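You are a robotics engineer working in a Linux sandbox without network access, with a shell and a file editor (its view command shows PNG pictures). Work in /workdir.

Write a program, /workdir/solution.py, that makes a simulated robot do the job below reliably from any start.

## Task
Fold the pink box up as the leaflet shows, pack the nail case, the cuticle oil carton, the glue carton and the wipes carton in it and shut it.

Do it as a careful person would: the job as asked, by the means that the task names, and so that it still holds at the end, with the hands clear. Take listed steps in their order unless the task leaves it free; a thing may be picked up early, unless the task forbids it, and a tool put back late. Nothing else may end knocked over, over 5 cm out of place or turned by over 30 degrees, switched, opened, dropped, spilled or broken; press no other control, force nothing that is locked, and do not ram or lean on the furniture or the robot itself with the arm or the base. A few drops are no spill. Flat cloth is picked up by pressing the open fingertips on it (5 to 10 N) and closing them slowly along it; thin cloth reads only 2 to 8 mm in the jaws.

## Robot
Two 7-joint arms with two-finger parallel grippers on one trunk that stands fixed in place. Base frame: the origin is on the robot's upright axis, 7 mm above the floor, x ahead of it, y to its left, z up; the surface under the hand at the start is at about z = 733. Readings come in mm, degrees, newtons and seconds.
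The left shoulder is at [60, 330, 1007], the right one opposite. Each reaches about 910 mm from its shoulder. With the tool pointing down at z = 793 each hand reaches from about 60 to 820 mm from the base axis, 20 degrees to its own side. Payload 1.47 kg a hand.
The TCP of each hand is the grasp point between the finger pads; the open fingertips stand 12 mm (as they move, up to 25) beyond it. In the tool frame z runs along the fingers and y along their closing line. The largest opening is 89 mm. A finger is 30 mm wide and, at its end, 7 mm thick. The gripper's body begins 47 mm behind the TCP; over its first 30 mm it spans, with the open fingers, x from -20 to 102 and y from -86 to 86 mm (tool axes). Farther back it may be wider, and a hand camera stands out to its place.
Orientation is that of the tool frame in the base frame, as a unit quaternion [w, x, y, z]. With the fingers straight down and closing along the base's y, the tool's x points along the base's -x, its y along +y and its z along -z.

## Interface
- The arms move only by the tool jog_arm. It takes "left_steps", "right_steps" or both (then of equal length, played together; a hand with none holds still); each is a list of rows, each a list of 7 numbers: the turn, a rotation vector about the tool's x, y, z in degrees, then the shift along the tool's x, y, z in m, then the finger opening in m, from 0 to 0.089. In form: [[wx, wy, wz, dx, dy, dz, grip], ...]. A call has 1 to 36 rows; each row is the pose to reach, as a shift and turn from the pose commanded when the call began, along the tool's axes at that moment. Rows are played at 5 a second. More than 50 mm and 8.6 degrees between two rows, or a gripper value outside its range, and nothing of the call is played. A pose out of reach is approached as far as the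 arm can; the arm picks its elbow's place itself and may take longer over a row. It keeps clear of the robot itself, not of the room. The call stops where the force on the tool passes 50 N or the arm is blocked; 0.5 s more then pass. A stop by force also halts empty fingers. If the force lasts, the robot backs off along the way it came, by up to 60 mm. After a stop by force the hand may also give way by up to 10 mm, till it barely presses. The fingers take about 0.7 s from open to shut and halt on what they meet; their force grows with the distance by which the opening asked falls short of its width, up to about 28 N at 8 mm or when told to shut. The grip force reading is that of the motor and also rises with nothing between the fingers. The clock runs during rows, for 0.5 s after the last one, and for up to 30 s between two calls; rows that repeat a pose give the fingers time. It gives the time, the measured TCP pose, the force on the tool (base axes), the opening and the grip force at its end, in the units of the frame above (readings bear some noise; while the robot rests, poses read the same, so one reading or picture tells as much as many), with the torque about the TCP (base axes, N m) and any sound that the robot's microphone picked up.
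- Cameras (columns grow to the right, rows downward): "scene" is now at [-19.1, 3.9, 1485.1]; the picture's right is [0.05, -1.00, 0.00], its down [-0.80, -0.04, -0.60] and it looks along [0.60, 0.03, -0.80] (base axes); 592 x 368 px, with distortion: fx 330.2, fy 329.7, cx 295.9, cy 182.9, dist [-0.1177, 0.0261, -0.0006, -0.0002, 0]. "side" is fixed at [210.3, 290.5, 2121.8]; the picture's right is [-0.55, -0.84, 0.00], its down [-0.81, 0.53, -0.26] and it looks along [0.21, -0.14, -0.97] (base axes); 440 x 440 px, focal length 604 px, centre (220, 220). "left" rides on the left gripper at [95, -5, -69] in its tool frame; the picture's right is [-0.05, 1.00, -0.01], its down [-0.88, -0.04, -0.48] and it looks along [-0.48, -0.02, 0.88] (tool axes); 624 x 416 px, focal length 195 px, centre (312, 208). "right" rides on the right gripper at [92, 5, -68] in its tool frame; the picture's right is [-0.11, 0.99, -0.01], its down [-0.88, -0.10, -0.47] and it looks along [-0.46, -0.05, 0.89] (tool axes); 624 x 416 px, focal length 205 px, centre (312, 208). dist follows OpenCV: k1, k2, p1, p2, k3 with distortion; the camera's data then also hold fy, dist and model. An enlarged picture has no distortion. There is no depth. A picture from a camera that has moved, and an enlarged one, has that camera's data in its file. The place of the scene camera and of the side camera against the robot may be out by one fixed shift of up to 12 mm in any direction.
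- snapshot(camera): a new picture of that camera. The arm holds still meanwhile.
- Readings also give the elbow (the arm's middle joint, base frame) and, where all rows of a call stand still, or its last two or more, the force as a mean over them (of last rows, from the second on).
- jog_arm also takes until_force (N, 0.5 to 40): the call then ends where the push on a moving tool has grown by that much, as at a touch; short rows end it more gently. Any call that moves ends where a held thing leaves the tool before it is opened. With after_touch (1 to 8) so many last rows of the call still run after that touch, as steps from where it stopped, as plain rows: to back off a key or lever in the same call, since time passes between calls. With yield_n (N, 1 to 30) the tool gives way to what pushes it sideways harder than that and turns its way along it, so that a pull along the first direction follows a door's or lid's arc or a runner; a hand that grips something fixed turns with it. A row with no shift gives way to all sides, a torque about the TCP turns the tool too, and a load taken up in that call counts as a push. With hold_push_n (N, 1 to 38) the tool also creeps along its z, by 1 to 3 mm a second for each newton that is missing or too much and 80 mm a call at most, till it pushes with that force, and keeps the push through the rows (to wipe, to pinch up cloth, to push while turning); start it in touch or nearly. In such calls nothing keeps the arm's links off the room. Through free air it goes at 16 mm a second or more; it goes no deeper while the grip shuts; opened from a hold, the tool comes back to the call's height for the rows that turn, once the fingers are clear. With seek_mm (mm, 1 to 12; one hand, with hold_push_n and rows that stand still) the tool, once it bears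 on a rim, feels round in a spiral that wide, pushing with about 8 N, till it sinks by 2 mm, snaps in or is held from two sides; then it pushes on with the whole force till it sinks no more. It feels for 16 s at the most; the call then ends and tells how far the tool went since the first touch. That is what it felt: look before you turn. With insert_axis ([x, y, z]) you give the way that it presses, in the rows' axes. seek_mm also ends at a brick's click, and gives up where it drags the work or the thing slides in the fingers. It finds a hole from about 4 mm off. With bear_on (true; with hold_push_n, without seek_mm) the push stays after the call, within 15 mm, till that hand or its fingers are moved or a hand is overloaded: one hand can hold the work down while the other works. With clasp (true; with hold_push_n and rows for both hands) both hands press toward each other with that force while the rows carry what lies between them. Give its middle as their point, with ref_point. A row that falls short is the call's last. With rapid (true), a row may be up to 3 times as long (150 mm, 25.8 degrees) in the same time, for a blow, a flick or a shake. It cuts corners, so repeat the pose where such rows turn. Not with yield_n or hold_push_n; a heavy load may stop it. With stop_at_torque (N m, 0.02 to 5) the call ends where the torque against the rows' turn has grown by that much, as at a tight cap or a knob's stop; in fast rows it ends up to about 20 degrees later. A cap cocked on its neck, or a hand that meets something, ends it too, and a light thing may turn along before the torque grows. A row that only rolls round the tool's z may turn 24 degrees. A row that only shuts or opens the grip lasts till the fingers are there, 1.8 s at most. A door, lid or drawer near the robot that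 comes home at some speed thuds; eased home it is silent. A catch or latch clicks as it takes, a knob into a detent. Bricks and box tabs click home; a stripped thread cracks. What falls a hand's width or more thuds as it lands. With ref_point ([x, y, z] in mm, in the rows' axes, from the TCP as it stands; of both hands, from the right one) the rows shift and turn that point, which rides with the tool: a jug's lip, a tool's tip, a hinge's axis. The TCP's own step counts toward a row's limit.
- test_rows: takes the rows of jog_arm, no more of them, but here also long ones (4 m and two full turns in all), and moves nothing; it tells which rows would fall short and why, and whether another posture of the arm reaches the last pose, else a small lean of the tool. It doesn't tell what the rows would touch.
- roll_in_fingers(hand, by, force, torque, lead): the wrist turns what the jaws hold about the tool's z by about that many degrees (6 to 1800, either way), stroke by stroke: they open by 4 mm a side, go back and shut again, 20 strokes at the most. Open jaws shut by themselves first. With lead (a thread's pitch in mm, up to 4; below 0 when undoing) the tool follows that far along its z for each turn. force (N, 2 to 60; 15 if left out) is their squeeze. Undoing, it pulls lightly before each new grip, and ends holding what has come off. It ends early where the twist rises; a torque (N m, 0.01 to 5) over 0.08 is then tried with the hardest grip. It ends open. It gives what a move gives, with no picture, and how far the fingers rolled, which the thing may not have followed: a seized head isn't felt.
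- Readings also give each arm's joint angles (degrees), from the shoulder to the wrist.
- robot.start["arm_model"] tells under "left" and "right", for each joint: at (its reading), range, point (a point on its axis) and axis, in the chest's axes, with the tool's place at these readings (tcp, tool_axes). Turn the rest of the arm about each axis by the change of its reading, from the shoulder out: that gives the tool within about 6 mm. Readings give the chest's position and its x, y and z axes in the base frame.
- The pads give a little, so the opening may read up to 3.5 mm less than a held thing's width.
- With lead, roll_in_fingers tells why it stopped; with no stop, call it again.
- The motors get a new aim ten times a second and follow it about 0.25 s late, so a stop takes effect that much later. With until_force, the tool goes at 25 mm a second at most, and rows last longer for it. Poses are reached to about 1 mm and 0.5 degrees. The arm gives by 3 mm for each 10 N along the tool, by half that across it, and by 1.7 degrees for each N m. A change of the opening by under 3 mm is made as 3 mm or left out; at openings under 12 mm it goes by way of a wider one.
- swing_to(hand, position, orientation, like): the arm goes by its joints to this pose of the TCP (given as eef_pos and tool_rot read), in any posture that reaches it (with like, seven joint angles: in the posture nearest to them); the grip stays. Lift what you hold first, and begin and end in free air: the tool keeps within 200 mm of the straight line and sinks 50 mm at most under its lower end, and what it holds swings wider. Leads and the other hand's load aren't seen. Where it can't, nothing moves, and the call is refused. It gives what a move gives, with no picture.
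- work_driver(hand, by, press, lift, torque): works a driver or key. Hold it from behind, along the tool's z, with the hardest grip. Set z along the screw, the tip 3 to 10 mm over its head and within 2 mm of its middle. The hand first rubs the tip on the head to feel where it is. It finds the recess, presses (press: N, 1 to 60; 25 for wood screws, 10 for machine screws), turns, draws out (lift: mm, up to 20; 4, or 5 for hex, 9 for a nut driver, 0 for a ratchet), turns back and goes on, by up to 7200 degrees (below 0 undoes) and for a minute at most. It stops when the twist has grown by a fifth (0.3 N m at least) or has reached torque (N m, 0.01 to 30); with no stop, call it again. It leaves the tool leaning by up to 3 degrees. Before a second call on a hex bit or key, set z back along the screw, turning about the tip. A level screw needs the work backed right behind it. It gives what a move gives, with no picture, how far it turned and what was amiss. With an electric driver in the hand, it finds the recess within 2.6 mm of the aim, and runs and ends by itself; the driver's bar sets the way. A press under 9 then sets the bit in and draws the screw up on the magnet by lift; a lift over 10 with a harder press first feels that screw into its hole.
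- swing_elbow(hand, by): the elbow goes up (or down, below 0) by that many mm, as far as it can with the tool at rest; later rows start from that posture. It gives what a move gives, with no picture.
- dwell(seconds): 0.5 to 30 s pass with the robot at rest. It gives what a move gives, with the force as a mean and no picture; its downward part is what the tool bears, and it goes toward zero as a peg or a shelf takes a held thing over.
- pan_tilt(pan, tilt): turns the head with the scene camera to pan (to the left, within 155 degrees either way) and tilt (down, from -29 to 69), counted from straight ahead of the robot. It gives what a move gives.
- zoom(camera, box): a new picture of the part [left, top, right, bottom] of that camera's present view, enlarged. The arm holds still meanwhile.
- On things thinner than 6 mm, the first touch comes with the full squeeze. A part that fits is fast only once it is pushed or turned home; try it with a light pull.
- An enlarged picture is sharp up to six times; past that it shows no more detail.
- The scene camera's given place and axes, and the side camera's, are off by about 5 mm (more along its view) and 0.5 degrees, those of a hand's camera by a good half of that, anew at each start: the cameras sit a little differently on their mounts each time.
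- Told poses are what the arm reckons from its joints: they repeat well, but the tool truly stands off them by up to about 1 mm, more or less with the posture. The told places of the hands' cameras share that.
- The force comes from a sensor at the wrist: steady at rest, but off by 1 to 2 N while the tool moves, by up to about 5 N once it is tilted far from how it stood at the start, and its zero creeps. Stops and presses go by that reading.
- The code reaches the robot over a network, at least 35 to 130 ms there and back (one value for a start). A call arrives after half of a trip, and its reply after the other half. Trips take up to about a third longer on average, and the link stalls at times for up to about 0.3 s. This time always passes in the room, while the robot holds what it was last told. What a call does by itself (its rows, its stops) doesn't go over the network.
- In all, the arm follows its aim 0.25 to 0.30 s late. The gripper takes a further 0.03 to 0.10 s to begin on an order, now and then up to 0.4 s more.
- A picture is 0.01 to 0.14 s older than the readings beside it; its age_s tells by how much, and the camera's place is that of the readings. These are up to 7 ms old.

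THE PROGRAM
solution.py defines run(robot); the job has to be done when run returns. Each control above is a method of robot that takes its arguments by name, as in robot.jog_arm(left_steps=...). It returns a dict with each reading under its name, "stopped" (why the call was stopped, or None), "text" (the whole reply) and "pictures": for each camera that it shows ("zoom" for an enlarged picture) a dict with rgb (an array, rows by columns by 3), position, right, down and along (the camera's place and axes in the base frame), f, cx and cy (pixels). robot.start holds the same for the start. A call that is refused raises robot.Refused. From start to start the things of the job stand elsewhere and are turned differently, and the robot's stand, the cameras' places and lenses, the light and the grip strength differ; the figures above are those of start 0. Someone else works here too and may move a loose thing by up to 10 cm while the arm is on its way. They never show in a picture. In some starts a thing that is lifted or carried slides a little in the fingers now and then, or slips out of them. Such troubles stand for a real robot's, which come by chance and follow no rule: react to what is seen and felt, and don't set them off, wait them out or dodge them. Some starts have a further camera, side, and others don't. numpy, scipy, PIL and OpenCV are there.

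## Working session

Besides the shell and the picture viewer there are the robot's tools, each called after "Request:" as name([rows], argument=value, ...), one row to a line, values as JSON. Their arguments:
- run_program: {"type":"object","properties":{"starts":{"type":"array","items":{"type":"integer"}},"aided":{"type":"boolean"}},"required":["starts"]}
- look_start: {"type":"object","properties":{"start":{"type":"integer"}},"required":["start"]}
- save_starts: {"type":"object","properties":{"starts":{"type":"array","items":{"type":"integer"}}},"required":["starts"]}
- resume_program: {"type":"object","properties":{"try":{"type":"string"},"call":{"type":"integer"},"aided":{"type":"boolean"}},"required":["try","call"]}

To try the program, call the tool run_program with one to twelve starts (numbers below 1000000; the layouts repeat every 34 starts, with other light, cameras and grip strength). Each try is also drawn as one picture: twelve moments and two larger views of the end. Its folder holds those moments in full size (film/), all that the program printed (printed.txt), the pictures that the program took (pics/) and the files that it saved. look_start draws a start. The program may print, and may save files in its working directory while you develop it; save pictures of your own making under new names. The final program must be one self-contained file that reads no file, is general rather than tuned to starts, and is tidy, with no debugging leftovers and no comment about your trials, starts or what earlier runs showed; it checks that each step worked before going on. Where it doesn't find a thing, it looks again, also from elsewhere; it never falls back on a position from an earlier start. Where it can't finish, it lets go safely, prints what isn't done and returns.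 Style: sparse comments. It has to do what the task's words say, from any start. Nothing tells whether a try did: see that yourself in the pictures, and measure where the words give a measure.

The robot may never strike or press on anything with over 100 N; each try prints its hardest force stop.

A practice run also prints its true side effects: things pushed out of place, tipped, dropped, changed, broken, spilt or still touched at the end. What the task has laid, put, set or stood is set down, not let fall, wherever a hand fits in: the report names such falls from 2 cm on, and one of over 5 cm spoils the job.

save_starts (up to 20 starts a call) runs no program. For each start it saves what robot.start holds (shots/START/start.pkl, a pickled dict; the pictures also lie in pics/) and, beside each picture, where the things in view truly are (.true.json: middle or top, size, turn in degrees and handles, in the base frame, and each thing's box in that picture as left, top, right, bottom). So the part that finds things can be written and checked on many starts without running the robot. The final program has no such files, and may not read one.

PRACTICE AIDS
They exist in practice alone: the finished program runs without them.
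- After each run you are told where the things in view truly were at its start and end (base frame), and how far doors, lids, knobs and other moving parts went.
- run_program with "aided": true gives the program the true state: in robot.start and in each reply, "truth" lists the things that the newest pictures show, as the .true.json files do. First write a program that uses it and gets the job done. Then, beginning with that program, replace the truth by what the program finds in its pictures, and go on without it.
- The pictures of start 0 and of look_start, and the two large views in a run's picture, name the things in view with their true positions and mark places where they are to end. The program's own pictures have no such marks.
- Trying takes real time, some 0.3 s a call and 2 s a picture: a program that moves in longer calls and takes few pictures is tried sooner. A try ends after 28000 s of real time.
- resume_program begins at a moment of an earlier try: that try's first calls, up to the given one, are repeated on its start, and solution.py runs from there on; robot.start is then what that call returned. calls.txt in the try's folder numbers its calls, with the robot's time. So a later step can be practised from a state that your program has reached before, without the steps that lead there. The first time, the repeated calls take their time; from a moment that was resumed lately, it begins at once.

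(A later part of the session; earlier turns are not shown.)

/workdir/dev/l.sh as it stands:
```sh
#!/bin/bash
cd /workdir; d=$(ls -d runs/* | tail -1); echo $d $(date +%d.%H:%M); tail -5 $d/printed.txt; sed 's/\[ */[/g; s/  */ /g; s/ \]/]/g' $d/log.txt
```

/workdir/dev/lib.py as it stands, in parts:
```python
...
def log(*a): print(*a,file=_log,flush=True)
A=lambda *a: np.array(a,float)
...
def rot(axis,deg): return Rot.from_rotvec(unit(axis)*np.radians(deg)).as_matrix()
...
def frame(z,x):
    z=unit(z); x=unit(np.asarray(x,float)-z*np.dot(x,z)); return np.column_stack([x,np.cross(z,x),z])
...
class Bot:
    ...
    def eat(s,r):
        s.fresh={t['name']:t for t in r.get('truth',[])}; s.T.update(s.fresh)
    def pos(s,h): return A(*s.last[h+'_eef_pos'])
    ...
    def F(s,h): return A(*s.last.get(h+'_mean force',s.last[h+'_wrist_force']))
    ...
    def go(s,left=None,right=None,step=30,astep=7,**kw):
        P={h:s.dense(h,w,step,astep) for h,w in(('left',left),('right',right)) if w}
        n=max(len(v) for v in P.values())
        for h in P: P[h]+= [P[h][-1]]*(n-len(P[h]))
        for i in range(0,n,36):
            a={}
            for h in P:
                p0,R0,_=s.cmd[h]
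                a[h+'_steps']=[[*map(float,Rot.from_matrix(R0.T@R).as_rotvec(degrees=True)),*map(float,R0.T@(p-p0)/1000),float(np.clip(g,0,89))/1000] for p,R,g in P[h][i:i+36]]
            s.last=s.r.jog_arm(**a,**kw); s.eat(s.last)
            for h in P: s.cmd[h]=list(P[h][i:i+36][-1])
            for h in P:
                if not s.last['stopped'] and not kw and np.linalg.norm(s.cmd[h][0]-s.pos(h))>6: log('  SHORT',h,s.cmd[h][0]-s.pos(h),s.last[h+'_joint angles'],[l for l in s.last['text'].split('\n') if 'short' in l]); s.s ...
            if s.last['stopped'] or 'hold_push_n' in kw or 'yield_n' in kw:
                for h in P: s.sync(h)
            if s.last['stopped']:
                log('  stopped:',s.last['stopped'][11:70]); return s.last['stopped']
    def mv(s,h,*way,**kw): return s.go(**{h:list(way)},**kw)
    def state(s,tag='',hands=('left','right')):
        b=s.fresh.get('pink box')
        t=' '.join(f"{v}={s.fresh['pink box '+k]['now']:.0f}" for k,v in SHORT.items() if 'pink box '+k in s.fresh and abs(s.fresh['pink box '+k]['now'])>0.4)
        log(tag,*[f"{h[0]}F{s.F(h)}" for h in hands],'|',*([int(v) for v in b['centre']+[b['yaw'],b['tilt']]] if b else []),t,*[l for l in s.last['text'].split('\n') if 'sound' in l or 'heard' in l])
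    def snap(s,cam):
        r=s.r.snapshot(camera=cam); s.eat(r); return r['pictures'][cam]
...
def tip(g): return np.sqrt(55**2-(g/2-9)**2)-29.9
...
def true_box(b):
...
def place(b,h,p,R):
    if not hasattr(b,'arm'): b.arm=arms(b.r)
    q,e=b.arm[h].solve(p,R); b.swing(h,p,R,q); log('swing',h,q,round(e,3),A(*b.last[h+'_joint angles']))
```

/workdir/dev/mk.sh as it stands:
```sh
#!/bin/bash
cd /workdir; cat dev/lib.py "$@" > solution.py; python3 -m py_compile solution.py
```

```bash
cd /workdir; cat > dev/e2.py <<'E'
def run(robot):
    b=Bot(robot); c,Rb=true_box(b); W=lambda *p:c+Rb@A(*p)
    v=60
    R0=Rb@frame(-Z,Y); p0=W(-165,v,0)
    b.mv('left',(b.pos('left')+A(0,0,40),),(p0+A(0,0,50),R0,0),(),(),())
    def touch(R):
        low=max(((R@A(x,y,24.4))[2]*-1 for x in(-15,15) for y in(-6,6)))
        b.mv('left',(p0+A(0,0,40),R),(p0+A(0,0,low+5),),step=8); b.mv('left',(p0+A(0,0,low-6),),step=1,until_force=2)
        R=b.R('left'); low=max(((R@A(x,y,24.4))[2]*-1 for x in(-15,15) for y in(-6,6)))
        return round(b.pos('left')[2]-c[2]-low,2)
    for a in(0,10,25,45): log('about y',a,touch(R0@rot(Y,-a)))
    b.mv('left',(p0+A(0,0,50),R0))
    for a in(10,25): log('about x',a,touch(Rb@frame(A(np.tan(np.radians(a)),0,-1),Y)))
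    b.mv('left',(p0+A(0,0,50),R0)); 
    b.mv('left',(W(-165,v+60,120),)); place(b,'left',W(-165,v+60,120),Rb@frame(-Z,-X)); 
    for tilt,N in((-0.04,5),(-0.04,8),(0.03,5),(-0.1,6)):
        c,Rb=true_box(b)
        Rl=Rb@frame(A(tilt,0,-1),-X); e=A(-15,0,24.4); pl=lambda *p:W(*p)-Rl@e
        loc=lambda:Rb.T@(b.pos('left')+b.R('left')@e-c)
        v=10
        b.mv('left',(pl(-141,v,25),Rl)); b.mv('left',(pl(-140,v,5),),step=8); b.mv('left',(pl(-139,v,-3),),step=1,until_force=2); b.state(f'{tilt} {N} {loc()}')
        z=loc()[2]
        b.mv('left',(pl(-128,v,z),),step=1,until_force=N); b.state(f'{loc()}')
        u=loc()[0]+0.7
        b.mv('left',(pl(u+0.5,v,z+2),),(pl(u+1,v,z+4),),step=3); b.state(f'{loc()}')
        b.mv('left',(pl(u+2.5,v,z+9),),(pl(u+8,v,22),),step=3); b.state(f'{loc()}')
        if b.fresh['pink box left side']['now']>10: break
    else: return
    z1=22
    for u in(-122,-110,-104,-110,-130,-98,-88,-92,-98,-104,-120,-80,-76,-84,-92,-110,-72,-68,-76,-84,-92,-110):
        b.mv('left',(pl(u,v,z1),),(),(),step=8); b.state(f'{u}',['left'])
    for t in(2,10):
        b.last=robot.dwell(seconds=t); b.eat(b.last); b.state('dwell')
    b.snap('left')
E
dev/mk.sh dev/e2.py; sed -i 's/log.txt$/log.txt | grep -v "changed by as"/' dev/l.sh
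```

```text
(no output)
```

Request:
resume_program(try="runs/010_start30", call=12, aided=true)

```text
start 30: the program ran to its end; ended at 102 s after 41 calls; force stops 0; side effects: order box is still touched; picture: runs/012_start30/film.png
truly, at the start (base frame, mm): pink box middle [526.0, 77.0, 742.0], turned -6.0 degrees; nail case middle [557.0, -225.0, 754.0], turned -135.0 degrees; pink box inside top [526.0, 79.0, 743.0], turned -6.0 degrees; cuticle oil carton middle [627.0, -237.0, 756.0], turned 93.0 degrees; glue carton middle [668.0, -198.0, 755.0], turned 85.0 degrees; wipes carton middle [720.0, -221.0, 753.0], turned 78.0 degrees; pink box left side middle [415.0, 88.0, 742.0], turned to 0.0 degrees (shut 90.0, open 0.0); pink box left front ear middle [404.0, -29.0, 742.0], turned to -0.0 degrees (shut 90.0, open 0.0); pink box inner wall middle [509.0, -92.0, 742.0], turned to 0.0 degrees (shut 90.0, open 0.0); order tray middle [642.0, -213.0, 745.0], turned 8.0 degrees; pink box wall top middle [512.0, -65.0, 742.0], turned to -0.0 degrees (shut 90.0, open 0.0); pink box left back ear middle [427.0, 203.0, 742.0], turned to 0.0 degrees (shut 90.0, open 0.0); pink box front wall middle [514.0, -38.0, 742.0], turned to -0.0 degrees (shut 90.0, open 0.0); pink box back wall middle [537.0, 192.0, 742.0], turned to -0.0 degrees (shut 90.0, open 0.0); pink box right front ear middle [624.0, -51.0, 742.0], turned to -0.0 degrees (shut 90.0, open 0.0); pink box right side middle [636.0, 66.0, 742.0], turned to 0.0 degrees (shut 90.0, open 0.0)
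truly, at the end (base frame, mm): pink box middle [530.0, 80.0, 742.0], turned -6.0 degrees; nail case middle [557.0, -225.0, 754.0], turned -135.0 degrees; pink box inside top [530.0, 82.0, 743.0], turned -6.0 degrees; cuticle oil carton middle [627.0, -237.0, 756.0], turned 93.0 degrees; glue carton middle [668.0, -198.0, 755.0], turned 85.0 degrees; wipes carton middle [720.0, -221.0, 753.0], turned 78.0 degrees; pink box left side middle [420.0, 91.0, 742.0], turned to 0.3 degrees (shut 90.0, open 0.0); pink box right side middle [640.0, 69.0, 742.0], turned to 0.0 degrees (shut 90.0, open 0.0); pink box front wall middle [518.0, -35.0, 742.0], turned to 0.0 degrees (shut 90.0, open 0.0); pink box left back ear middle [431.0, 206.0, 742.0], turned to 0.0 degrees (shut 90.0, open 0.0); pink box right front ear middle [628.0, -48.0, 742.0], turned to -0.0 degrees (shut 90.0, open 0.0); pink box wall top middle [515.0, -62.0, 742.0], turned to -0.0 degrees (shut 90.0, open 0.0); pink box left front ear middle [408.0, -26.0, 742.0], turned to 0.0 degrees (shut 90.0, open 0.0); pink box back wall middle [541.0, 195.0, 742.0], turned to 0.0 degrees (shut 90.0, open 0.0); pink box inner wall middle [513.0, -89.0, 742.0], turned to -0.0 degrees (shut 90.0, open 0.0); pink box right back ear middle [651.0, 184.0, 742.0], turned to 0.0 degrees (shut 90.0, open 0.0)
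truly, parts that move: pink box left side turns from 90 (shut) to 0 (open) degrees: 0 at the start, 0 to 0.3 on the way, 0.3 at the end; pink box left front ear turns from 90 (shut) to 0 (open) degrees: -0 at the start, -0 to -0 on the way, 0 at the end; pink box inner wall turns from 90 (shut) to 0 (open) degrees: 0 at the start, 0 to 0 on the way, -0 at the end; pink box wall top turns from 90 (shut) to 0 (open) degrees: -0 at the start, -0 to -0 on the way, -0 at the end; pink box left back ear turns from 90 (shut) to 0 (open) degrees: 0 at the start, 0 to 0 on the way, 0 at the end; pink box front wall turns from 90 (shut) to 0 (open) degrees: -0 at the start, -0 to -0 on the way, 0 at the end; pink box back wall turns from 90 (shut) to 0 (open) degrees: -0 at the start, -0 to -0 on the way, 0 at the end; pink box right front ear turns from 90 (shut) to 0 (open) degrees: -0 at the start, -0 to -0 on the way, -0 at the end
```

```bash
/workdir/dev/l.sh
```

```text
runs/012_start30 04.12:40
about y 0 0.31
about y 10 0.14
about y 25 0.25
about y 45 0.07
about x 10 0.11
about x 25 -0.58
swing left [20.1 -16.1 -0.2 152.8 -0. 43.3 -165.7] 0.0 [21.3 -15.8 -1.5 152.7 -0.4 43.2 -165.7]
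-0.04 5 [-139.4 11.3 0.4] lF[-0.2 0.2 -0.1] rF[-2.6 -2.5 20.9] | 529 80 742 -6 0 
[-135.1 10. 0.2] lF[0.5 0.5 1.5] rF[-2.7 -2.5 20.8] | 529 80 742 -6 0 
[-134.3 10.7 4.5] lF[-0.1 0.1 -0.1] rF[-2.6 -2.4 20.9] | 529 80 742 -6 0 
[-127.3 9.6 21.3] lF[-0.2 0.3 0.2] rF[-2.7 -2.4 20.8] | 529 80 742 -6 0 
-0.04 8 [-140.7 9.5 0.4] lF[-0.1 0.4 -0.3] rF[-2.4 -2.5 20.7] | 529 80 742 -6 0 
[-136.5 9.8 0.4] lF[-0.2 0.1 -0.2] rF[-2.4 -2.3 20.8] | 529 80 742 -6 0 
[-134.7 10.5 4.2] lF[-0.1 0.1 -0.2] rF[-2.9 -2.8 21.4] | 529 80 742 -6 0 
[-127.1 10.7 21.9] lF[0. 0.3 -0.1] rF[-3.4 -3.1 22.4] | 529 80 742 -6 0 
0.03 5 [-139.3 9.9 1.3] lF[-0.2 0.3 0.] rF[-3.3 -3.1 22.3] | 529 80 742 -6 0 
[-137.4 9.6 1.5] lF[-0.3 0.2 0.1] rF[-3.2 -2.9 22.3] | 529 80 742 -6 0 
[-135.9 10.4 5.1] lF[-0.6 0.5 0.2] rF[-2.9 -2.9 22.1] | 529 80 742 -6 0 
[-128.8 10.3 21.8] lF[-0.1 0.3 0.] rF[-3.1 -2.9 22.1] | 530 80 742 -6 0 
-0.1 6 [-140.1 9.9 0.3] lF[-0.4 0.4 -0.3] rF[-3. -2.7 22.1] | 530 80 742 -6 0 
[-134.6 10.7 0.2] lF[-0.2 0.2 -0.1] rF[-2.9 -2.5 22.1] | 530 80 742 -6 0 
[-132.1 9.9 4.8] lF[-0.1 0.1 -0.1] rF[-2.6 -2.5 21.9] | 530 80 742 -6 0 
[-126.2 9.9 22.4] lF[0. 0.4 -0.1] rF[-2.5 -2.6 21.8] | 530 80 742 -6 0 
```

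```bash
cd /workdir; grep swing runs/012_start30/calls.txt; cat > dev/e2.py <<'E'
def run(robot):
    b=Bot(robot); c,Rb=true_box(b); W=lambda *p:c+Rb@A(*p)
    for tilt,N in((-0.03,4),(-0.03,7),(0.03,5),(-0.1,6)):
        c,Rb=true_box(b)
        Rl=Rb@frame(A(tilt,0,-1),-X); e=A(-15,0,24.4); pl=lambda *p:W(*p)-Rl@e
        loc=lambda:Rb.T@(b.pos('left')+b.R('left')@e-c)
        v=0
        b.mv('left',(pl(-141,v,25),Rl)); b.mv('left',(pl(-140,v,5),),step=8); b.mv('left',(pl(-139,v,-3),),step=1,until_force=2); b.state(f'{tilt} {N} {loc()}')
        z=loc()[2]
        for u in np.arange(-135,-126,1):
            b.mv('left',(pl(u,v,z),)); b.state(f'{u} {loc()}')
            if b.F('left')[0]<-N: break
        b.mv('left',(pl(u+0.5,v,z+2),),(pl(u+1,v,z+4),),step=3); b.state(f'{loc()}')
        b.mv('left',(pl(u+2.5,v,z+9),),(pl(u+8,v,22),),step=3); b.state(f'{loc()}')
        if b.fresh['pink box left side']['now']>10: break
    else: return
    z1=22
    for u in(-122,-110,-104,-110,-130,-98,-88,-92,-98,-104,-120,-80,-76,-84,-92,-110,-72,-68,-76,-84,-92,-110):
        b.mv('left',(pl(u,v,z1),),(),(),step=8); b.state(f'{u}',['left'])
    for t in(2,10):
        b.last=robot.dwell(seconds=t); b.eat(b.last); b.state('dwell')
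    b.snap('left')
E
dev/mk.sh dev/e2.py
```

```text
2 6.2 s swing_to
9 23.6 s swing_to
29 64.5 s swing_to
```

Request:
resume_program(try="runs/012_start30", call=29, aided=true)

```text
start 30: the program ran to its end; ended at 110 s after 38 calls; force stops 0; side effects: order box is still touched; picture: runs/013_start30/film.png
truly, at the start (base frame, mm): pink box middle [526.0, 77.0, 742.0], turned -6.0 degrees; nail case middle [557.0, -225.0, 754.0], turned -135.0 degrees; pink box inside top [526.0, 79.0, 743.0], turned -6.0 degrees; cuticle oil carton middle [627.0, -237.0, 756.0], turned 93.0 degrees; glue carton middle [668.0, -198.0, 755.0], turned 85.0 degrees; wipes carton middle [720.0, -221.0, 753.0], turned 78.0 degrees; pink box left side middle [415.0, 88.0, 742.0], turned to 0.0 degrees (shut 90.0, open 0.0); pink box left front ear middle [404.0, -29.0, 742.0], turned to -0.0 degrees (shut 90.0, open 0.0); pink box inner wall middle [509.0, -92.0, 742.0], turned to 0.0 degrees (shut 90.0, open 0.0); order tray middle [642.0, -213.0, 745.0], turned 8.0 degrees; pink box wall top middle [512.0, -65.0, 742.0], turned to -0.0 degrees (shut 90.0, open 0.0); pink box left back ear middle [427.0, 203.0, 742.0], turned to 0.0 degrees (shut 90.0, open 0.0); pink box front wall middle [514.0, -38.0, 742.0], turned to -0.0 degrees (shut 90.0, open 0.0); pink box back wall middle [537.0, 192.0, 742.0], turned to -0.0 degrees (shut 90.0, open 0.0); pink box right front ear middle [624.0, -51.0, 742.0], turned to -0.0 degrees (shut 90.0, open 0.0); pink box right side middle [636.0, 66.0, 742.0], turned to 0.0 degrees (shut 90.0, open 0.0)
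truly, at the end (base frame, mm): pink box middle [533.0, 80.0, 742.0], turned -6.0 degrees; nail case middle [557.0, -225.0, 754.0], turned -135.0 degrees; pink box inside top [533.0, 82.0, 743.0], turned -6.0 degrees; cuticle oil carton middle [627.0, -237.0, 756.0], turned 93.0 degrees; glue carton middle [668.0, -198.0, 755.0], turned 85.0 degrees; wipes carton middle [720.0, -221.0, 753.0], turned 78.0 degrees; pink box left side middle [422.0, 92.0, 742.0], turned to 0.0 degrees (shut 90.0, open 0.0); pink box right side middle [643.0, 69.0, 742.0], turned to 0.0 degrees (shut 90.0, open 0.0); pink box front wall middle [520.0, -35.0, 742.0], turned to 0.0 degrees (shut 90.0, open 0.0); pink box left back ear middle [435.0, 206.0, 742.0], turned to 0.0 degrees (shut 90.0, open 0.0); pink box right front ear middle [630.0, -48.0, 742.0], turned to 0.0 degrees (shut 90.0, open 0.0); pink box wall top middle [517.0, -62.0, 742.0], turned to -0.0 degrees (shut 90.0, open 0.0); pink box left front ear middle [410.0, -25.0, 742.0], turned to 0.0 degrees (shut 90.0, open 0.0); pink box back wall middle [545.0, 195.0, 742.0], turned to 0.0 degrees (shut 90.0, open 0.0); pink box inner wall middle [515.0, -89.0, 742.0], turned to -0.0 degrees (shut 90.0, open 0.0); pink box right back ear middle [654.0, 183.0, 742.0], turned to 0.0 degrees (shut 90.0, open 0.0)
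truly, parts that move: pink box left side turns from 90 (shut) to 0 (open) degrees: 0 at the start, 0 to 3.1 on the way, 0 at the end; pink box left front ear turns from 90 (shut) to 0 (open) degrees: -0 at the start, -0 to -0 on the way, 0 at the end; pink box inner wall turns from 90 (shut) to 0 (open) degrees: 0 at the start, 0 to 0 on the way, -0 at the end; pink box wall top turns from 90 (shut) to 0 (open) degrees: -0 at the start, -0 to -0 on the way, -0 at the end; pink box left back ear turns from 90 (shut) to 0 (open) degrees: 0 at the start, 0 to 0 on the way, 0 at the end; pink box front wall turns from 90 (shut) to 0 (open) degrees: -0 at the start, -0 to -0 on the way, 0 at the end; pink box back wall turns from 90 (shut) to 0 (open) degrees: -0 at the start, -0 to -0 on the way, 0 at the end; pink box right front ear turns from 90 (shut) to 0 (open) degrees: -0 at the start, -0 to -0 on the way, 0 at the end
```

```bash
/workdir/dev/l.sh
```

```text
runs/013_start30 04.12:43
-0.03 4 [-140. 0. 0.3] lF[-0.3 0. 0.] rF[-2.6 -2.5 20.9] | 529 80 742 -6 0 
-135 [-134.2 0.6 0.3] lF[0.2 0.3 2.1] rF[-2.5 -2.4 20.7] | 529 80 742 -6 0 
-134 [-134.2 0.6 0.3] lF[-1.4 0.7 3.3] rF[-2.4 -2.4 20.8] | 529 80 742 -6 0 
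-133 [-134.1 0.5 0.2] lF[-3.1 0.9 4.3] rF[-2.3 -2.5 20.7] | 529 80 742 -6 0 
-132 [-134.1 0.5 0.3] lF[-5. 1. 5.1] rF[-2.2 -2.3 20.5] | 529 80 742 -6 0 
[-134.2 0.7 1.] lF[-3.7 1. -0.7] rF[-2.5 -2.4 20.8] | 529 80 742 -6 0 LS=1
[-123.7 0.1 21.] lF[0. 0.3 -0.1] rF[-3.5 -3.1 22.4] | 529 80 742 -6 0 LS=0
-0.03 7 [-139.9 0.6 0.1] lF[-0.5 -0.4 0.6] rF[-3.5 -3.1 22.4] | 529 80 742 -6 0 LS=0
-135 [-134.8 -0.3 0.3] lF[-0.3 -0.1 -0.1] rF[-3.5 -3. 22.4] | 530 80 742 -6 0 LS=0
-134 [-134.4 -0.4 0.2] lF[-2.2 0.8 1.7] rF[-3.3 -3. 22.1] | 530 80 742 -6 0 
-133 [-134.4 -0.4 0.1] lF[-3.9 0.6 1.4] rF[-3.1 -2.9 22.3] | 530 80 742 -6 0 
-132 [-133.9 -0.5 0.4] lF[-5.7 1. 2.4] rF[-3.1 -2.8 21.9] | 530 80 742 -6 0 
-131 [-133.9 -0.5 0.4] lF[-7.4 1.1 3.3] rF[-2.8 -2.7 22.] | 530 80 742 -6 0 
[-133.7 -0.1 1.2] lF[-6.3 0.3 -0.9] rF[-2.2 -2.2 21.9] | 530 80 742 -6 0 LS=1
[-122.4 -0.7 22.1] lF[-0.3 0.3 -0.2] rF[-1.1 -1.8 21.4] | 531 80 742 -6 0 
0.03 5 [-138.7 -0.9 1.2] lF[-0.2 0.3 0.1] rF[-1. -1.7 21.5] | 531 80 742 -6 0 
-135 [-135.1 0.2 1.6] lF[-0.1 0.5 0.1] rF[-1.2 -1.9 21.8] | 531 80 742 -6 0 
-134 [-134.3 -0.1 1.4] lF[-1.7 1.6 -0.1] rF[-1. -1.7 21.4] | 531 80 742 -6 0 
-133 [-134.1 -0.5 1.3] lF[-3.9 1.4 0.6] rF[-0.8 -1.7 21.3] | 531 80 742 -6 0 
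-132 [-134.2 -0.5 1.2] lF[-5.9 1.8 1.8] rF[-0.8 -1.7 21.2] | 531 80 742 -6 0 
[-134.1 -0.2 3.6] lF[-6. 0.8 -1.3] rF[-0.5 -1.4 21.1] | 531 80 742 -6 0 LS=3
[-123.7 -0.3 22.8] lF[-0.2 0.3 0.] rF[-0.8 -1.8 21.6] | 531 80 742 -6 0 
-0.1 6 [-139. -0.3 0.3] lF[-1.3 0.4 1.8] rF[-0.6 -1.3 21.2] | 531 80 742 -6 0 
-135 [-135. -0.2 0.3] lF[-0.7 0.2 -0.1] rF[-0.7 -1.5 21.4] | 531 80 742 -6 0 
-134 [-134.4 0.8 0.4] lF[-0.7 0.2 -0.1] rF[-0.7 -1.4 21.3] | 531 80 742 -6 0 
-133 [-134.4 0.3 0.3] lF[-3.8 0.9 1.3] rF[-0.4 -1.4 21.1] | 531 80 742 -6 0 
-132 [-134.4 0.2 0.2] lF[-5.7 1.2 2.3] rF[-0.5 -1.4 21.1] | 531 80 742 -6 0 
-131 [-134.3 0.1 0.3] lF[-7.5 1.4 3.5] rF[-0.1 -1.1 20.9] | 531 80 742 -6 0 
[-134.3 0.1 1.9] lF[-6.9 0.3 -0.6] rF[-0.3 -1.3 21.1] | 531 80 742 -6 0 LS=2
[-122.6 0.3 21.6] lF[-0.4 0.4 0.] rF[0.4 -2.1 22.2] | 533 80 742 -6 0 
```

```bash
cd /workdir
cat > dev/e2.py <<'E'
def run(robot):
    b=Bot(robot); c,Rb=true_box(b); W=lambda *p:c+Rb@A(*p)
    for tilt,d,slope,sp in((0,5,0.15,0),(0,4,0.3,8),(0,7,0.3,3),(0,7,0.6,8),(0,2,1,4)):
        c,Rb=true_box(b)
        Rl=Rb@frame(A(tilt,0,-1),-X); e=A(-15,0,24.4); pl=lambda *p:W(*p)-Rl@e
        loc=lambda:Rb.T@(b.pos('left')+b.R('left')@e-c)
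        v=0
        b.mv('left',(pl(-141,v,25),Rl)); b.mv('left',(pl(-140,v,4),),step=8); b.mv('left',(pl(-139,v,-3),),step=1,until_force=2); b.state(f'{tilt,d,slope,sp} {loc()}')
        z=loc()[2]; u=-135+d
        b.mv('left',(pl(u,v,z),),step=2); b.state(f'{u} {loc()}')
        if sp==0:
            for h in range(2,14,1):
                b.mv('left',(pl(u+slope*h,v,z+h),)); b.state(f'{h} {loc()} {b.fresh["pink box left side"]["now"]}',['left'])
                if b.F('left')[0]>-0.7: break
        else: b.mv('left',(pl(u+slope*22,v,22),),step=sp); b.state(f'{loc()}')
        if b.fresh['pink box left side']['now']>6: break
    else: return
    z1=22
    for u in(-122,-110,-104,-110,-130,-98,-88,-92,-98,-104,-120,-80,-76,-84,-92,-110,-72,-68,-76,-84,-92,-110):
        b.mv('left',(pl(u,v,z1),),(),(),step=8); b.state(f'{u}',['left'])
    for t in(2,10):
        b.last=robot.dwell(seconds=t); b.eat(b.last); b.state('dwell')
    b.snap('left')
E
dev/mk.sh dev/e2.py
```

```text
(no output)
```

Request:
resume_program(try="runs/012_start30", call=29, aided=true)

```text
start 30: the program ran to its end; ended at 108 s after 33 calls; force stops 0; side effects: order box is still touched; picture: runs/014_start30/film.png
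truly, at the start (base frame, mm): pink box middle [526.0, 77.0, 742.0], turned -6.0 degrees; nail case middle [557.0, -225.0, 754.0], turned -135.0 degrees; pink box inside top [526.0, 79.0, 743.0], turned -6.0 degrees; cuticle oil carton middle [627.0, -237.0, 756.0], turned 93.0 degrees; glue carton middle [668.0, -198.0, 755.0], turned 85.0 degrees; wipes carton middle [720.0, -221.0, 753.0], turned 78.0 degrees; pink box left side middle [415.0, 88.0, 742.0], turned to 0.0 degrees (shut 90.0, open 0.0); pink box left front ear middle [404.0, -29.0, 742.0], turned to -0.0 degrees (shut 90.0, open 0.0); pink box inner wall middle [509.0, -92.0, 742.0], turned to 0.0 degrees (shut 90.0, open 0.0); order tray middle [642.0, -213.0, 745.0], turned 8.0 degrees; pink box wall top middle [512.0, -65.0, 742.0], turned to -0.0 degrees (shut 90.0, open 0.0); pink box left back ear middle [427.0, 203.0, 742.0], turned to 0.0 degrees (shut 90.0, open 0.0); pink box front wall middle [514.0, -38.0, 742.0], turned to -0.0 degrees (shut 90.0, open 0.0); pink box back wall middle [537.0, 192.0, 742.0], turned to -0.0 degrees (shut 90.0, open 0.0); pink box right front ear middle [624.0, -51.0, 742.0], turned to -0.0 degrees (shut 90.0, open 0.0); pink box right side middle [636.0, 66.0, 742.0], turned to 0.0 degrees (shut 90.0, open 0.0)
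truly, at the end (base frame, mm): pink box middle [549.0, 78.0, 742.0], turned -8.0 degrees; nail case middle [557.0, -225.0, 754.0], turned -135.0 degrees; pink box inside top [549.0, 80.0, 743.0], turned -8.0 degrees; cuticle oil carton middle [627.0, -237.0, 756.0], turned 93.0 degrees; glue carton middle [668.0, -198.0, 755.0], turned 85.0 degrees; wipes carton middle [720.0, -221.0, 753.0], turned 78.0 degrees; pink box left side middle [439.0, 94.0, 742.0], turned to 0.2 degrees (shut 90.0, open 0.0); pink box right side middle [659.0, 63.0, 742.0], turned to 0.0 degrees (shut 90.0, open 0.0); pink box front wall middle [533.0, -36.0, 742.0], turned to 0.1 degrees (shut 90.0, open 0.0); pink box wall top middle [529.0, -63.0, 742.0], turned to -0.0 degrees (shut 90.0, open 0.0); pink box left front ear middle [423.0, -23.0, 742.0], turned to 0.0 degrees (shut 90.0, open 0.0); pink box left back ear middle [456.0, 208.0, 742.0], turned to 0.0 degrees (shut 90.0, open 0.0); pink box right front ear middle [642.0, -53.0, 742.0], turned to 0.1 degrees (shut 90.0, open 0.0); pink box back wall middle [565.0, 193.0, 742.0], turned to 0.0 degrees (shut 90.0, open 0.0); pink box inner wall middle [525.0, -90.0, 742.0], turned to -0.0 degrees (shut 90.0, open 0.0); pink box right back ear middle [674.0, 177.0, 742.0], turned to 0.1 degrees (shut 90.0, open 0.0)
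truly, parts that move: pink box left side turns from 90 (shut) to 0 (open) degrees: 0 at the start, 0 to 5.5 on the way, 0.2 at the end; pink box left front ear turns from 90 (shut) to 0 (open) degrees: -0 at the start, -0 to -0 on the way, 0 at the end; pink box inner wall turns from 90 (shut) to 0 (open) degrees: 0 at the start, 0 to 0 on the way, -0 at the end; pink box wall top turns from 90 (shut) to 0 (open) degrees: -0 at the start, -0 to -0 on the way, -0 at the end; pink box left back ear turns from 90 (shut) to 0 (open) degrees: 0 at the start, 0 to 0 on the way, 0 at the end; pink box front wall turns from 90 (shut) to 0 (open) degrees: -0 at the start, -0 to 0.1 on the way, 0.1 at the end; pink box back wall turns from 90 (shut) to 0 (open) degrees: -0 at the start, -0 to -0 on the way, 0 at the end; pink box right front ear turns from 90 (shut) to 0 (open) degrees: -0 at the start, -0 to 0.1 on the way, 0.1 at the end
```

```bash
/workdir/dev/l.sh
```

```text
runs/014_start30 04.12:45
(0, 5, 0.15, 0) [-140.5 -0.3 0.3] lF[-0.2 0.1 -0.5] rF[-2.5 -2.2 21.2] | 529 80 742 -6 0 
-130 [-134. 0.1 0.3] lF[-7. 0.8 3.9] rF[-2.1 -2. 20.9] | 529 80 742 -6 0 
2 [-133.7 0.3 0.4] 0.0 lF[-7.5 0.7 2.3] | 530 80 742 -6 0 
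3 [-133.5 0.7 0.3] 0.1 lF[-6.3 0.2 -0.4] | 530 80 742 -6 0 
4 [-133.4 0.6 1.9] 1.9 lF[-5.4 0.1 -0.7] | 530 80 742 -6 0 LS=2
5 [-133.2 0.7 2.9] 3.1 lF[-5.2 0. -1.6] | 530 80 742 -6 0 LS=3
6 [-133.2 0.9 3.7] 4.3 lF[-4.9 -0.4 -1.7] | 530 80 742 -6 0 LS=4
7 [-133.3 1. 4.8] 5.1 lF[-4.8 -0.5 -1.7] | 530 80 742 -6 0 LS=5
8 [-133.1 1. 4.9] 5.4 lF[-4.5 1.1 -1.8] | 530 80 742 -6 0 LS=5
9 [-133.3 1.2 6.2] 5.5 lF[-4.5 0. -1.7] | 530 80 742 -6 0 LS=6
10 [-128.7 0.7 10.3] 0.7 lF[-0.2 0.1 -0.4] | 530 80 742 -6 0 LS=1
(0, 4, 0.3, 8) [-139.6 0.2 0.4] lF[-0.3 0.2 -0.3] rF[-1.8 -2.2 22.] | 530 80 742 -6 0 LS=1
-131 [-134.2 -0.1 0.3] lF[-5.1 0.6 2.8] rF[-1.6 -2. 21.8] | 530 80 742 -6 0 LS=1
[-125. 0.7 21.6] lF[0.1 0.3 0.] rF[0.1 -1.2 20.8] | 532 80 742 -6 0 
(0, 7, 0.3, 3) [-139.8 0.3 0.3] lF[-0.4 0.1 0.2] rF[-0.1 -1.3 20.8] | 532 80 742 -6 0 
 SHORT left [6.1 -0.9 0.] [26.3, 10.7, 8.9, 143.3, -2.9, 26.7, -148.4] []
-128 [-134.4 0.3 0.2] lF[-11.1 3.1 6.6] rF[-0.8 -2.2 22.3] | 532 80 742 -6 0 
 SHORT left [-6. 0.8 0.4] [25.3, 9.2, 8.9, 140.3, -2.3, 30.4, -149.9] []
[-115.3 -0.3 21.6] lF[-0.1 0.1 -0.3] rF[3.6 -1.1 20.9] | 537 80 742 -6 0 
(0, 7, 0.6, 8) [-140.2 -0.2 0.4] lF[-0.1 0.2 0.1] rF[3.7 -1. 20.8] | 537 80 742 -6 0 
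-128 [-133.9 -0.3 0.3] lF[-10.8 1.2 5.5] rF[4.1 -0.7 20.6] | 537 80 742 -6 0 
[-114.9 0.6 21.4] lF[-0.2 0.2 0.1] rF[5.8 -0.9 21.1] | 544 79 742 -7 0 
(0, 2, 1, 4) [-139. 0. 0.4] lF[-0.1 0.1 0.1] rF[5.9 -1. 21.4] | 543 79 742 -7 0 
-133 [-134.4 -0.2 0.2] lF[-2.7 0.2 0.6] rF[5.9 -1. 21.3] | 543 79 742 -7 0 
[-110.8 -0.1 22.3] lF[-0.5 0.1 0.] rF[5.9 -2.3 22.] | 549 78 742 -8 0 
```

```bash
cd /workdir; cat > dev/e2.py <<'E'
def run(robot):
    b=Bot(robot); c,Rb=true_box(b); W=lambda *p:c+Rb@A(*p)
    for tilt,d,slope,sp in((0.045,4,0.3,0),(0.045,6,0.3,0)):
        c,Rb=true_box(b)
        Rl=Rb@frame(A(tilt,0,-1),Y); e=A(0,44.4,tip(88.8))*A(1,np.sign((Rl.T@Rb@-X)[1]),1); pl=lambda *p:W(*p)-Rl@e
        loc=lambda:Rb.T@(b.pos('left')+b.R('left')@e-c)
        v=55
        b.mv('left',(pl(-141,v,15),Rl),step=8); b.mv('left',(pl(-140,v,4),),step=8); b.mv('left',(pl(-139,v,-3),),step=1,until_force=2); b.state(f'{tilt,d,slope,sp} {loc()} {(Rb.T@b.R("left"))[:,2]*57}')
        z=loc()[2]; u=-135+d
        b.mv('left',(pl(u,v,z),),step=2); b.state(f'{u} {loc()}')
        for h in (2,3,4,5,6,7,8,9,10,12,14,16,19,22):
            b.mv('left',(pl(u+slope*h,v,z+h),)); b.state(f'{h} {loc()} {b.fresh["pink box left side"]["now"]} {b.last["left_opening"]}',['left'])
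            if b.F('left')[0]>-0.7: break
        if b.fresh['pink box left side']['now']>6: break
    else: return
    z1=22
    for u in(-122,-110,-104,-110,-130,-98,-88,-92,-98,-104,-120,-80,-76,-84,-92,-110,-72,-68,-76,-84,-92,-110):
        b.mv('left',(pl(u,v,z1),),(),(),step=8); b.state(f'{u}',['left'])
    for t in(2,10):
        b.last=robot.dwell(seconds=t); b.eat(b.last); b.state('dwell')
    b.snap('left')
E
sed -i 's/s.pos(h))>6:/s.pos(h))>12:/' dev/lib.py; dev/mk.sh dev/e2.py
```

```text
(no output)
```

Request:
resume_program(try="runs/010_start30", call=12, aided=true)

```text
start 30: the program ran to its end; ended at 55 s after 27 calls; force stops 0; side effects: order box is still touched; picture: runs/015_start30/film.png
truly, at the start (base frame, mm): pink box middle [526.0, 77.0, 742.0], turned -6.0 degrees; nail case middle [557.0, -225.0, 754.0], turned -135.0 degrees; pink box inside top [526.0, 79.0, 743.0], turned -6.0 degrees; cuticle oil carton middle [627.0, -237.0, 756.0], turned 93.0 degrees; glue carton middle [668.0, -198.0, 755.0], turned 85.0 degrees; wipes carton middle [720.0, -221.0, 753.0], turned 78.0 degrees; pink box left side middle [415.0, 88.0, 742.0], turned to 0.0 degrees (shut 90.0, open 0.0); pink box left front ear middle [404.0, -29.0, 742.0], turned to -0.0 degrees (shut 90.0, open 0.0); pink box inner wall middle [509.0, -92.0, 742.0], turned to 0.0 degrees (shut 90.0, open 0.0); order tray middle [642.0, -213.0, 745.0], turned 8.0 degrees; pink box wall top middle [512.0, -65.0, 742.0], turned to -0.0 degrees (shut 90.0, open 0.0); pink box left back ear middle [427.0, 203.0, 742.0], turned to 0.0 degrees (shut 90.0, open 0.0); pink box front wall middle [514.0, -38.0, 742.0], turned to -0.0 degrees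 (shut 90.0, open 0.0); pink box back wall middle [537.0, 192.0, 742.0], turned to -0.0 degrees (shut 90.0, open 0.0); pink box right front ear middle [624.0, -51.0, 742.0], turned to -0.0 degrees (shut 90.0, open 0.0); pink box right side middle [636.0, 66.0, 742.0], turned to 0.0 degrees (shut 90.0, open 0.0)
truly, at the end (base frame, mm): pink box middle [532.0, 80.0, 742.0], turned -7.0 degrees; nail case middle [557.0, -225.0, 754.0], turned -135.0 degrees; pink box inside top [532.0, 82.0, 743.0], turned -7.0 degrees; cuticle oil carton middle [627.0, -237.0, 756.0], turned 93.0 degrees; glue carton middle [668.0, -198.0, 755.0], turned 85.0 degrees; wipes carton middle [720.0, -221.0, 753.0], turned 78.0 degrees; pink box left side middle [422.0, 93.0, 742.0], turned to -0.0 degrees (shut 90.0, open 0.0); pink box left back ear middle [436.0, 207.0, 742.0], turned to 0.0 degrees (shut 90.0, open 0.0); pink box right side middle [642.0, 67.0, 742.0], turned to 0.0 degrees (shut 90.0, open 0.0); pink box front wall middle [519.0, -35.0, 742.0], turned to 0.0 degrees (shut 90.0, open 0.0); pink box back wall middle [545.0, 195.0, 742.0], turned to 0.0 degrees (shut 90.0, open 0.0); pink box right front ear middle [629.0, -49.0, 742.0], turned to 0.0 degrees (shut 90.0, open 0.0); pink box wall top middle [516.0, -62.0, 742.0], turned to -0.0 degrees (shut 90.0, open 0.0); pink box inner wall middle [513.0, -89.0, 742.0], turned to -0.0 degrees (shut 90.0, open 0.0); pink box right back ear middle [655.0, 182.0, 742.0], turned to 0.0 degrees (shut 90.0, open 0.0); pink box left front ear middle [409.0, -24.0, 742.0], turned to 0.0 degrees (shut 90.0, open 0.0)
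truly, parts that move: pink box left side turns from 90 (shut) to 0 (open) degrees: 0 at the start, 0 to 10.3 on the way, -0 at the end; pink box left front ear turns from 90 (shut) to 0 (open) degrees: -0 at the start, -0 to -0 on the way, 0 at the end; pink box inner wall turns from 90 (shut) to 0 (open) degrees: 0 at the start, 0 to 0 on the way, -0 at the end; pink box wall top turns from 90 (shut) to 0 (open) degrees: -0 at the start, -0 to -0 on the way, -0 at the end; pink box left back ear turns from 90 (shut) to 0 (open) degrees: 0 at the start, 0 to 0 on the way, 0 at the end; pink box front wall turns from 90 (shut) to 0 (open) degrees: -0 at the start, -0 to -0 on the way, 0 at the end; pink box back wall turns from 90 (shut) to 0 (open) degrees: -0 at the start, -0 to -0 on the way, 0 at the end; pink box right front ear turns from 90 (shut) to 0 (open) degrees: -0 at the start, -0 to -0 on the way, 0 at the end
```

```bash
/workdir/dev/l.sh
```

```text
runs/015_start30 04.12:47
(0.045, 4, 0.3, 0) [-139.2 55.6 0.5] [2.7 -0. -56.9] lF[-0.5 -0.1 0.5] rF[-4.4 -3.7 21.2] | 528 79 742 -6 0 
-131 [-133.6 54.7 0.4] lF[-4.8 0.8 1.7] rF[-3.9 -3.4 20.8] | 529 79 742 -6 0 
2 [-132.9 55.2 1.2] 0.9 88.8 lF[-4.3 0.8 -0.4] | 529 80 742 -6 0 LS=1
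3 [-132.8 55.4 1.6] 1.4 88.8 lF[-4.5 1.7 -0.9] | 529 80 742 -6 0 LS=1
4 [-132.9 55.5 3.3] 3.1 88.8 lF[-4. 1.8 -1.5] | 529 80 742 -6 0 LS=3
5 [-132.8 55.5 3.4] 3.3 88.8 lF[-4.2 1.7 -1.5] | 529 80 742 -6 0 LS=3
6 [-132.5 55.4 4.3] 4.6 88.8 lF[-3.9 1.9 -1.5] | 529 80 742 -6 0 LS=5
7 [-132.5 55.4 5.1] 5.5 88.8 lF[-3.8 1.6 -2.] | 529 80 742 -6 0 LS=6
8 [-131.9 55.8 5.8] 6.1 88.8 lF[-4.5 1.6 -2.2] | 530 80 742 -6 0 LS=6
9 [-128.7 54.6 10.] 0.4 88.8 lF[-0.5 0. 0.2] | 530 80 742 -6 0 
(0.045, 6, 0.3, 0) [-140.3 54.8 0.6] [2.7 0.1 -56.9] lF[-0.4 0.5 1.5] rF[-2.5 -2.7 21.5] | 530 80 742 -6 0 
-129 [-132.7 55.2 0.3] lF[-8.3 1.9 3.7] rF[-0.6 -2.2 20.4] | 531 80 742 -6 0 
2 [-132. 56.1 0.5] 0.1 88.8 lF[-6.4 1.5 0.] | 532 80 742 -6 0 
3 [-131.9 56. 1.7] 1.4 88.8 lF[-6. 2.1 -0.6] | 532 80 742 -6 0 LS=1
4 [-131.6 55.9 2.4] 2.1 88.8 lF[-6.9 2. -0.9] | 532 80 742 -6 0 LS=2
5 [-131.4 55.9 3.3] 3.3 88.8 lF[-6.9 1.8 -1.2] | 532 80 742 -6 0 LS=3
6 [-131.3 56.1 3.7] 3.7 88.8 lF[-6.9 1.7 -1.4] | 532 80 742 -6 0 LS=4
7 [-130.9 56.2 5.] 5.6 88.8 lF[-6.7 1.7 -1.8] | 532 80 742 -6 0 LS=6
8 [-130.8 56.4 6.1] 6.9 88.8 lF[-6.7 1.5 -1.7] | 532 80 742 -6 0 LS=7
9 [-130.7 56.4 6.2] 6.9 88.8 lF[-6.4 1.6 -2.1] | 532 80 742 -6 0 LS=7
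10 [-130.4 56.5 7.3] 8.0 88.8 lF[-6.5 1.2 -2.1] | 532 80 742 -6 0 LS=8
12 [-130.3 56.5 9.3] 10.3 88.8 lF[-6.1 2.2 -2.3] | 532 80 742 -6 0 LS=10
14 [-124.8 55.2 14.9] -0.0 88.8 lF[0. 0.1 0.] | 532 80 742 -7 0 
```

```bash
cd /workdir
python3 - <<'E'
s=open('dev/e2.py').read()
s=s.replace("    for tilt,d,slope,sp in((0.045,4,0.3,0),(0.045,6,0.3,0)):","    Rr=b.R('right'); b.mv('right',(b.pos('right')+Rb@A(-10,-6,0),),(),(),(),(),step=3,hold_push_n=34,bear_on=True,insert_axis=list(map(float,Rr.T@-Z))); b.state('hold')\n    for tilt,d,slope,sp in((0.045,8,0.5,0),(0.045,11,0.6,0)):")
s=s.replace("(2,3,4,5,6,7,8,9,10,12,14,16,19,22)","(4,7,10,13,16,19,22,25)").replace("slope*h,v,z+h","slope*h,v+0.2*h,z+h")
s=s.replace("(-122,-110,","(-110,")
open('dev/e2.py','w').write(s)
E
dev/mk.sh dev/e2.py
```

```text
(no output)
```

Request:
resume_program(try="runs/010_start30", call=12, aided=true)

```text
start 30: the program ran to its end; ended at 85 s after 37 calls; force stops 0; side effects: order box is still touched; picture: runs/016_start30/film.png
truly, at the start (base frame, mm): pink box middle [526.0, 77.0, 742.0], turned -6.0 degrees; nail case middle [557.0, -225.0, 754.0], turned -135.0 degrees; pink box inside top [526.0, 79.0, 743.0], turned -6.0 degrees; cuticle oil carton middle [627.0, -237.0, 756.0], turned 93.0 degrees; glue carton middle [668.0, -198.0, 755.0], turned 85.0 degrees; wipes carton middle [720.0, -221.0, 753.0], turned 78.0 degrees; pink box left side middle [415.0, 88.0, 742.0], turned to 0.0 degrees (shut 90.0, open 0.0); pink box left front ear middle [404.0, -29.0, 742.0], turned to -0.0 degrees (shut 90.0, open 0.0); pink box inner wall middle [509.0, -92.0, 742.0], turned to 0.0 degrees (shut 90.0, open 0.0); order tray middle [642.0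, -213.0, 745.0], turned 8.0 degrees; pink box wall top middle [512.0, -65.0, 742.0], turned to -0.0 degrees (shut 90.0, open 0.0); pink box left back ear middle [427.0, 203.0, 742.0], turned to 0.0 degrees (shut 90.0, open 0.0); pink box front wall middle [514.0, -38.0, 742.0], turned to -0.0 degrees (shut 90.0, open 0.0); pink box back wall middle [537.0, 192.0, 742.0], turned to -0.0 degrees (shut 90.0, open 0.0); pink box right front ear middle [624.0, -51.0, 742.0], turned to -0.0 degrees (shut 90.0, open 0.0); pink box right side middle [636.0, 66.0, 742.0], turned to 0.0 degrees (shut 90.0, open 0.0)
truly, at the end (base frame, mm): pink box middle [533.0, 77.0, 742.0], turned -8.0 degrees; nail case middle [557.0, -225.0, 754.0], turned -135.0 degrees; pink box inside top [533.0, 79.0, 743.0], turned -8.0 degrees; cuticle oil carton middle [627.0, -237.0, 756.0], turned 93.0 degrees; glue carton middle [668.0, -198.0, 755.0], turned 85.0 degrees; wipes carton middle [720.0, -221.0, 753.0], turned 78.0 degrees; pink box left side middle [424.0, 92.0, 745.0], turned to 8.7 degrees (shut 90.0, open 0.0); pink box left back ear middle [439.0, 206.0, 745.0], turned to 0.0 degrees (shut 90.0, open 0.0); pink box right side middle [643.0, 63.0, 742.0], turned to 0.0 degrees (shut 90.0, open 0.0); pink box front wall middle [518.0, -38.0, 742.0], turned to 0.1 degrees (shut 90.0, open 0.0); pink box back wall middle [548.0, 192.0, 742.0], turned to 0.0 degrees (shut 90.0, open 0.0); pink box wall top middle [514.0, -65.0, 742.0], turned to -0.0 degrees (shut 90.0, open 0.0); pink box right front ear middle [627.0, -54.0, 742.0], turned to 0.0 degrees (shut 90.0, open 0.0); pink box inner wall middle [511.0, -91.0, 742.0], turned to -0.0 degrees (shut 90.0, open 0.0);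 pink box right back ear middle [658.0, 177.0, 742.0], turned to 0.1 degrees (shut 90.0, open 0.0); pink box left front ear middle [408.0, -25.0, 745.0], turned to 0.0 degrees (shut 90.0, open 0.0)
truly, parts that move: pink box left side turns from 90 (shut) to 0 (open) degrees: 0 at the start, 0 to 28.1 on the way, 8.7 at the end; pink box left front ear turns from 90 (shut) to 0 (open) degrees: -0 at the start, -0 to -0 on the way, 0 at the end; pink box inner wall turns from 90 (shut) to 0 (open) degrees: 0 at the start, 0 to 0 on the way, -0 at the end; pink box wall top turns from 90 (shut) to 0 (open) degrees: -0 at the start, -0 to -0 on the way, -0 at the end; pink box left back ear turns from 90 (shut) to 0 (open) degrees: 0 at the start, 0 to 0 on the way, 0 at the end; pink box front wall turns from 90 (shut) to 0 (open) degrees: -0 at the start, -0 to 0.1 on the way, 0.1 at the end; pink box back wall turns from 90 (shut) to 0 (open) degrees: -0 at the start, -0 to -0 on the way, 0 at the end; pink box right front ear turns from 90 (shut) to 0 (open) degrees: -0 at the start, -0 to -0 on the way, 0 at the end
```

```bash
/workdir/dev/l.sh
```

```text
runs/016_start30 04.12:49
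hold lF[-0.3 0. 0.3] rF[5.5 2.5 32.2] | 528 79 742 -6 0 
(0.045, 8, 0.5, 0) [-139.8 55.3 0.9] [2.9 -0. -56.9] lF[-0.1 0.2 0.] rF[4.9 2. 33.6] | 528 79 742 -6 0 
-127 [-133.9 55.6 0.4] lF[-14.4 1.6 6.8] rF[5.4 2.2 32.9] | 528 79 742 -6 0 
4 [-133.5 56. 0.7] 0.4 89.2 lF[-13.2 1. -0.2] | 528 79 742 -6 0 
7 [-132.3 56.5 4.3] 4.5 89.2 lF[-13.7 1. -0.7] | 529 79 742 -6 0 LS=4
10 [-131.1 57.3 6.8] 7.6 89.2 lF[-13.8 1.1 -0.9] | 530 79 742 -6 0 LS=8
13 [-130. 58.1 9.2] 10.4 89.2 lF[-14.3 0.8 -1.3] | 530 79 742 -6 0 LS=10
16 [-128.7 58.3 12.3] 14.4 89.2 lF[-14.8 0.9 -0.5] | 530 79 742 -7 0 LS=14
19 [-127.3 58.8 15.6] 18.3 89.2 lF[-15. 0.7 -0.5] | 531 79 742 -7 0 LS=18
22 [-125.8 59.5 18.6] 22.3 89.2 lF[-15.6 0.1 0.7] | 531 80 742 -7 0 LS=22
25 [-123.4 59.5 22.9] 28.1 89.2 lF[-15.5 -0.1 1.7] | 531 80 742 -7 0 LS=28
-110 lF[-4. 1.3 1.3] | 534 77 742 -8 0 LS=9
-104 lF[-0.2 0.1 -0.2] | 534 77 742 -8 0 LS=9
-110 lF[0.2 0.2 -0.2] | 534 77 742 -8 0 LS=9
-130 lF[-0.2 -0.1 0.1] | 534 77 742 -8 0 LS=9
-98 lF[-0.1 0.3 -0.2] | 534 77 742 -8 0 LS=9
-88 lF[-0.3 0.1 0.1] | 534 77 742 -8 0 LS=9
-92 lF[0.1 0.1 0.2] | 534 77 742 -8 0 LS=9
-98 lF[0.1 0.3 -0.] | 534 77 742 -8 0 LS=9
-104 lF[-0.2 0.1 0.1] | 534 77 742 -8 0 LS=9
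-120 lF[-0.1 0.2 -0.1] | 534 77 742 -8 0 LS=9
-80 lF[-0.1 0.3 0.1] | 534 77 742 -8 0 LS=9
-76 lF[-0.1 0.2 -0.1] | 534 77 742 -8 0 LS=9
-84 lF[-0.4 0.1 -0.1] | 534 77 742 -8 0 LS=9
-92 lF[-0.1 0.1 -0.] | 534 77 742 -8 0 LS=9
-110 lF[0.1 0.2 -0.2] | 534 77 742 -8 0 LS=9
-72 lF[0.3 0.2 -0.4] | 534 77 742 -8 0 LS=9
-68 lF[0.2 0. -0.1] | 534 77 742 -8 0 LS=9
-76 lF[-0.1 0.3 0.] | 534 77 742 -8 0 LS=9
-84 lF[0. 0.2 -0.] | 534 77 742 -8 0 LS=9
-92 lF[-0.1 0.4 0.] | 534 77 742 -8 0 LS=9
-110 lF[-0.1 0.1 0.] | 534 77 742 -8 0 LS=9
dwell lF[-0. 0. 0.] rF[6.7 0.1 34.1] | 533 77 742 -8 0 LS=9
dwell lF[-0. 0. 0.] rF[6.4 -0.1 34.3] | 533 77 742 -8 0 LS=9
```

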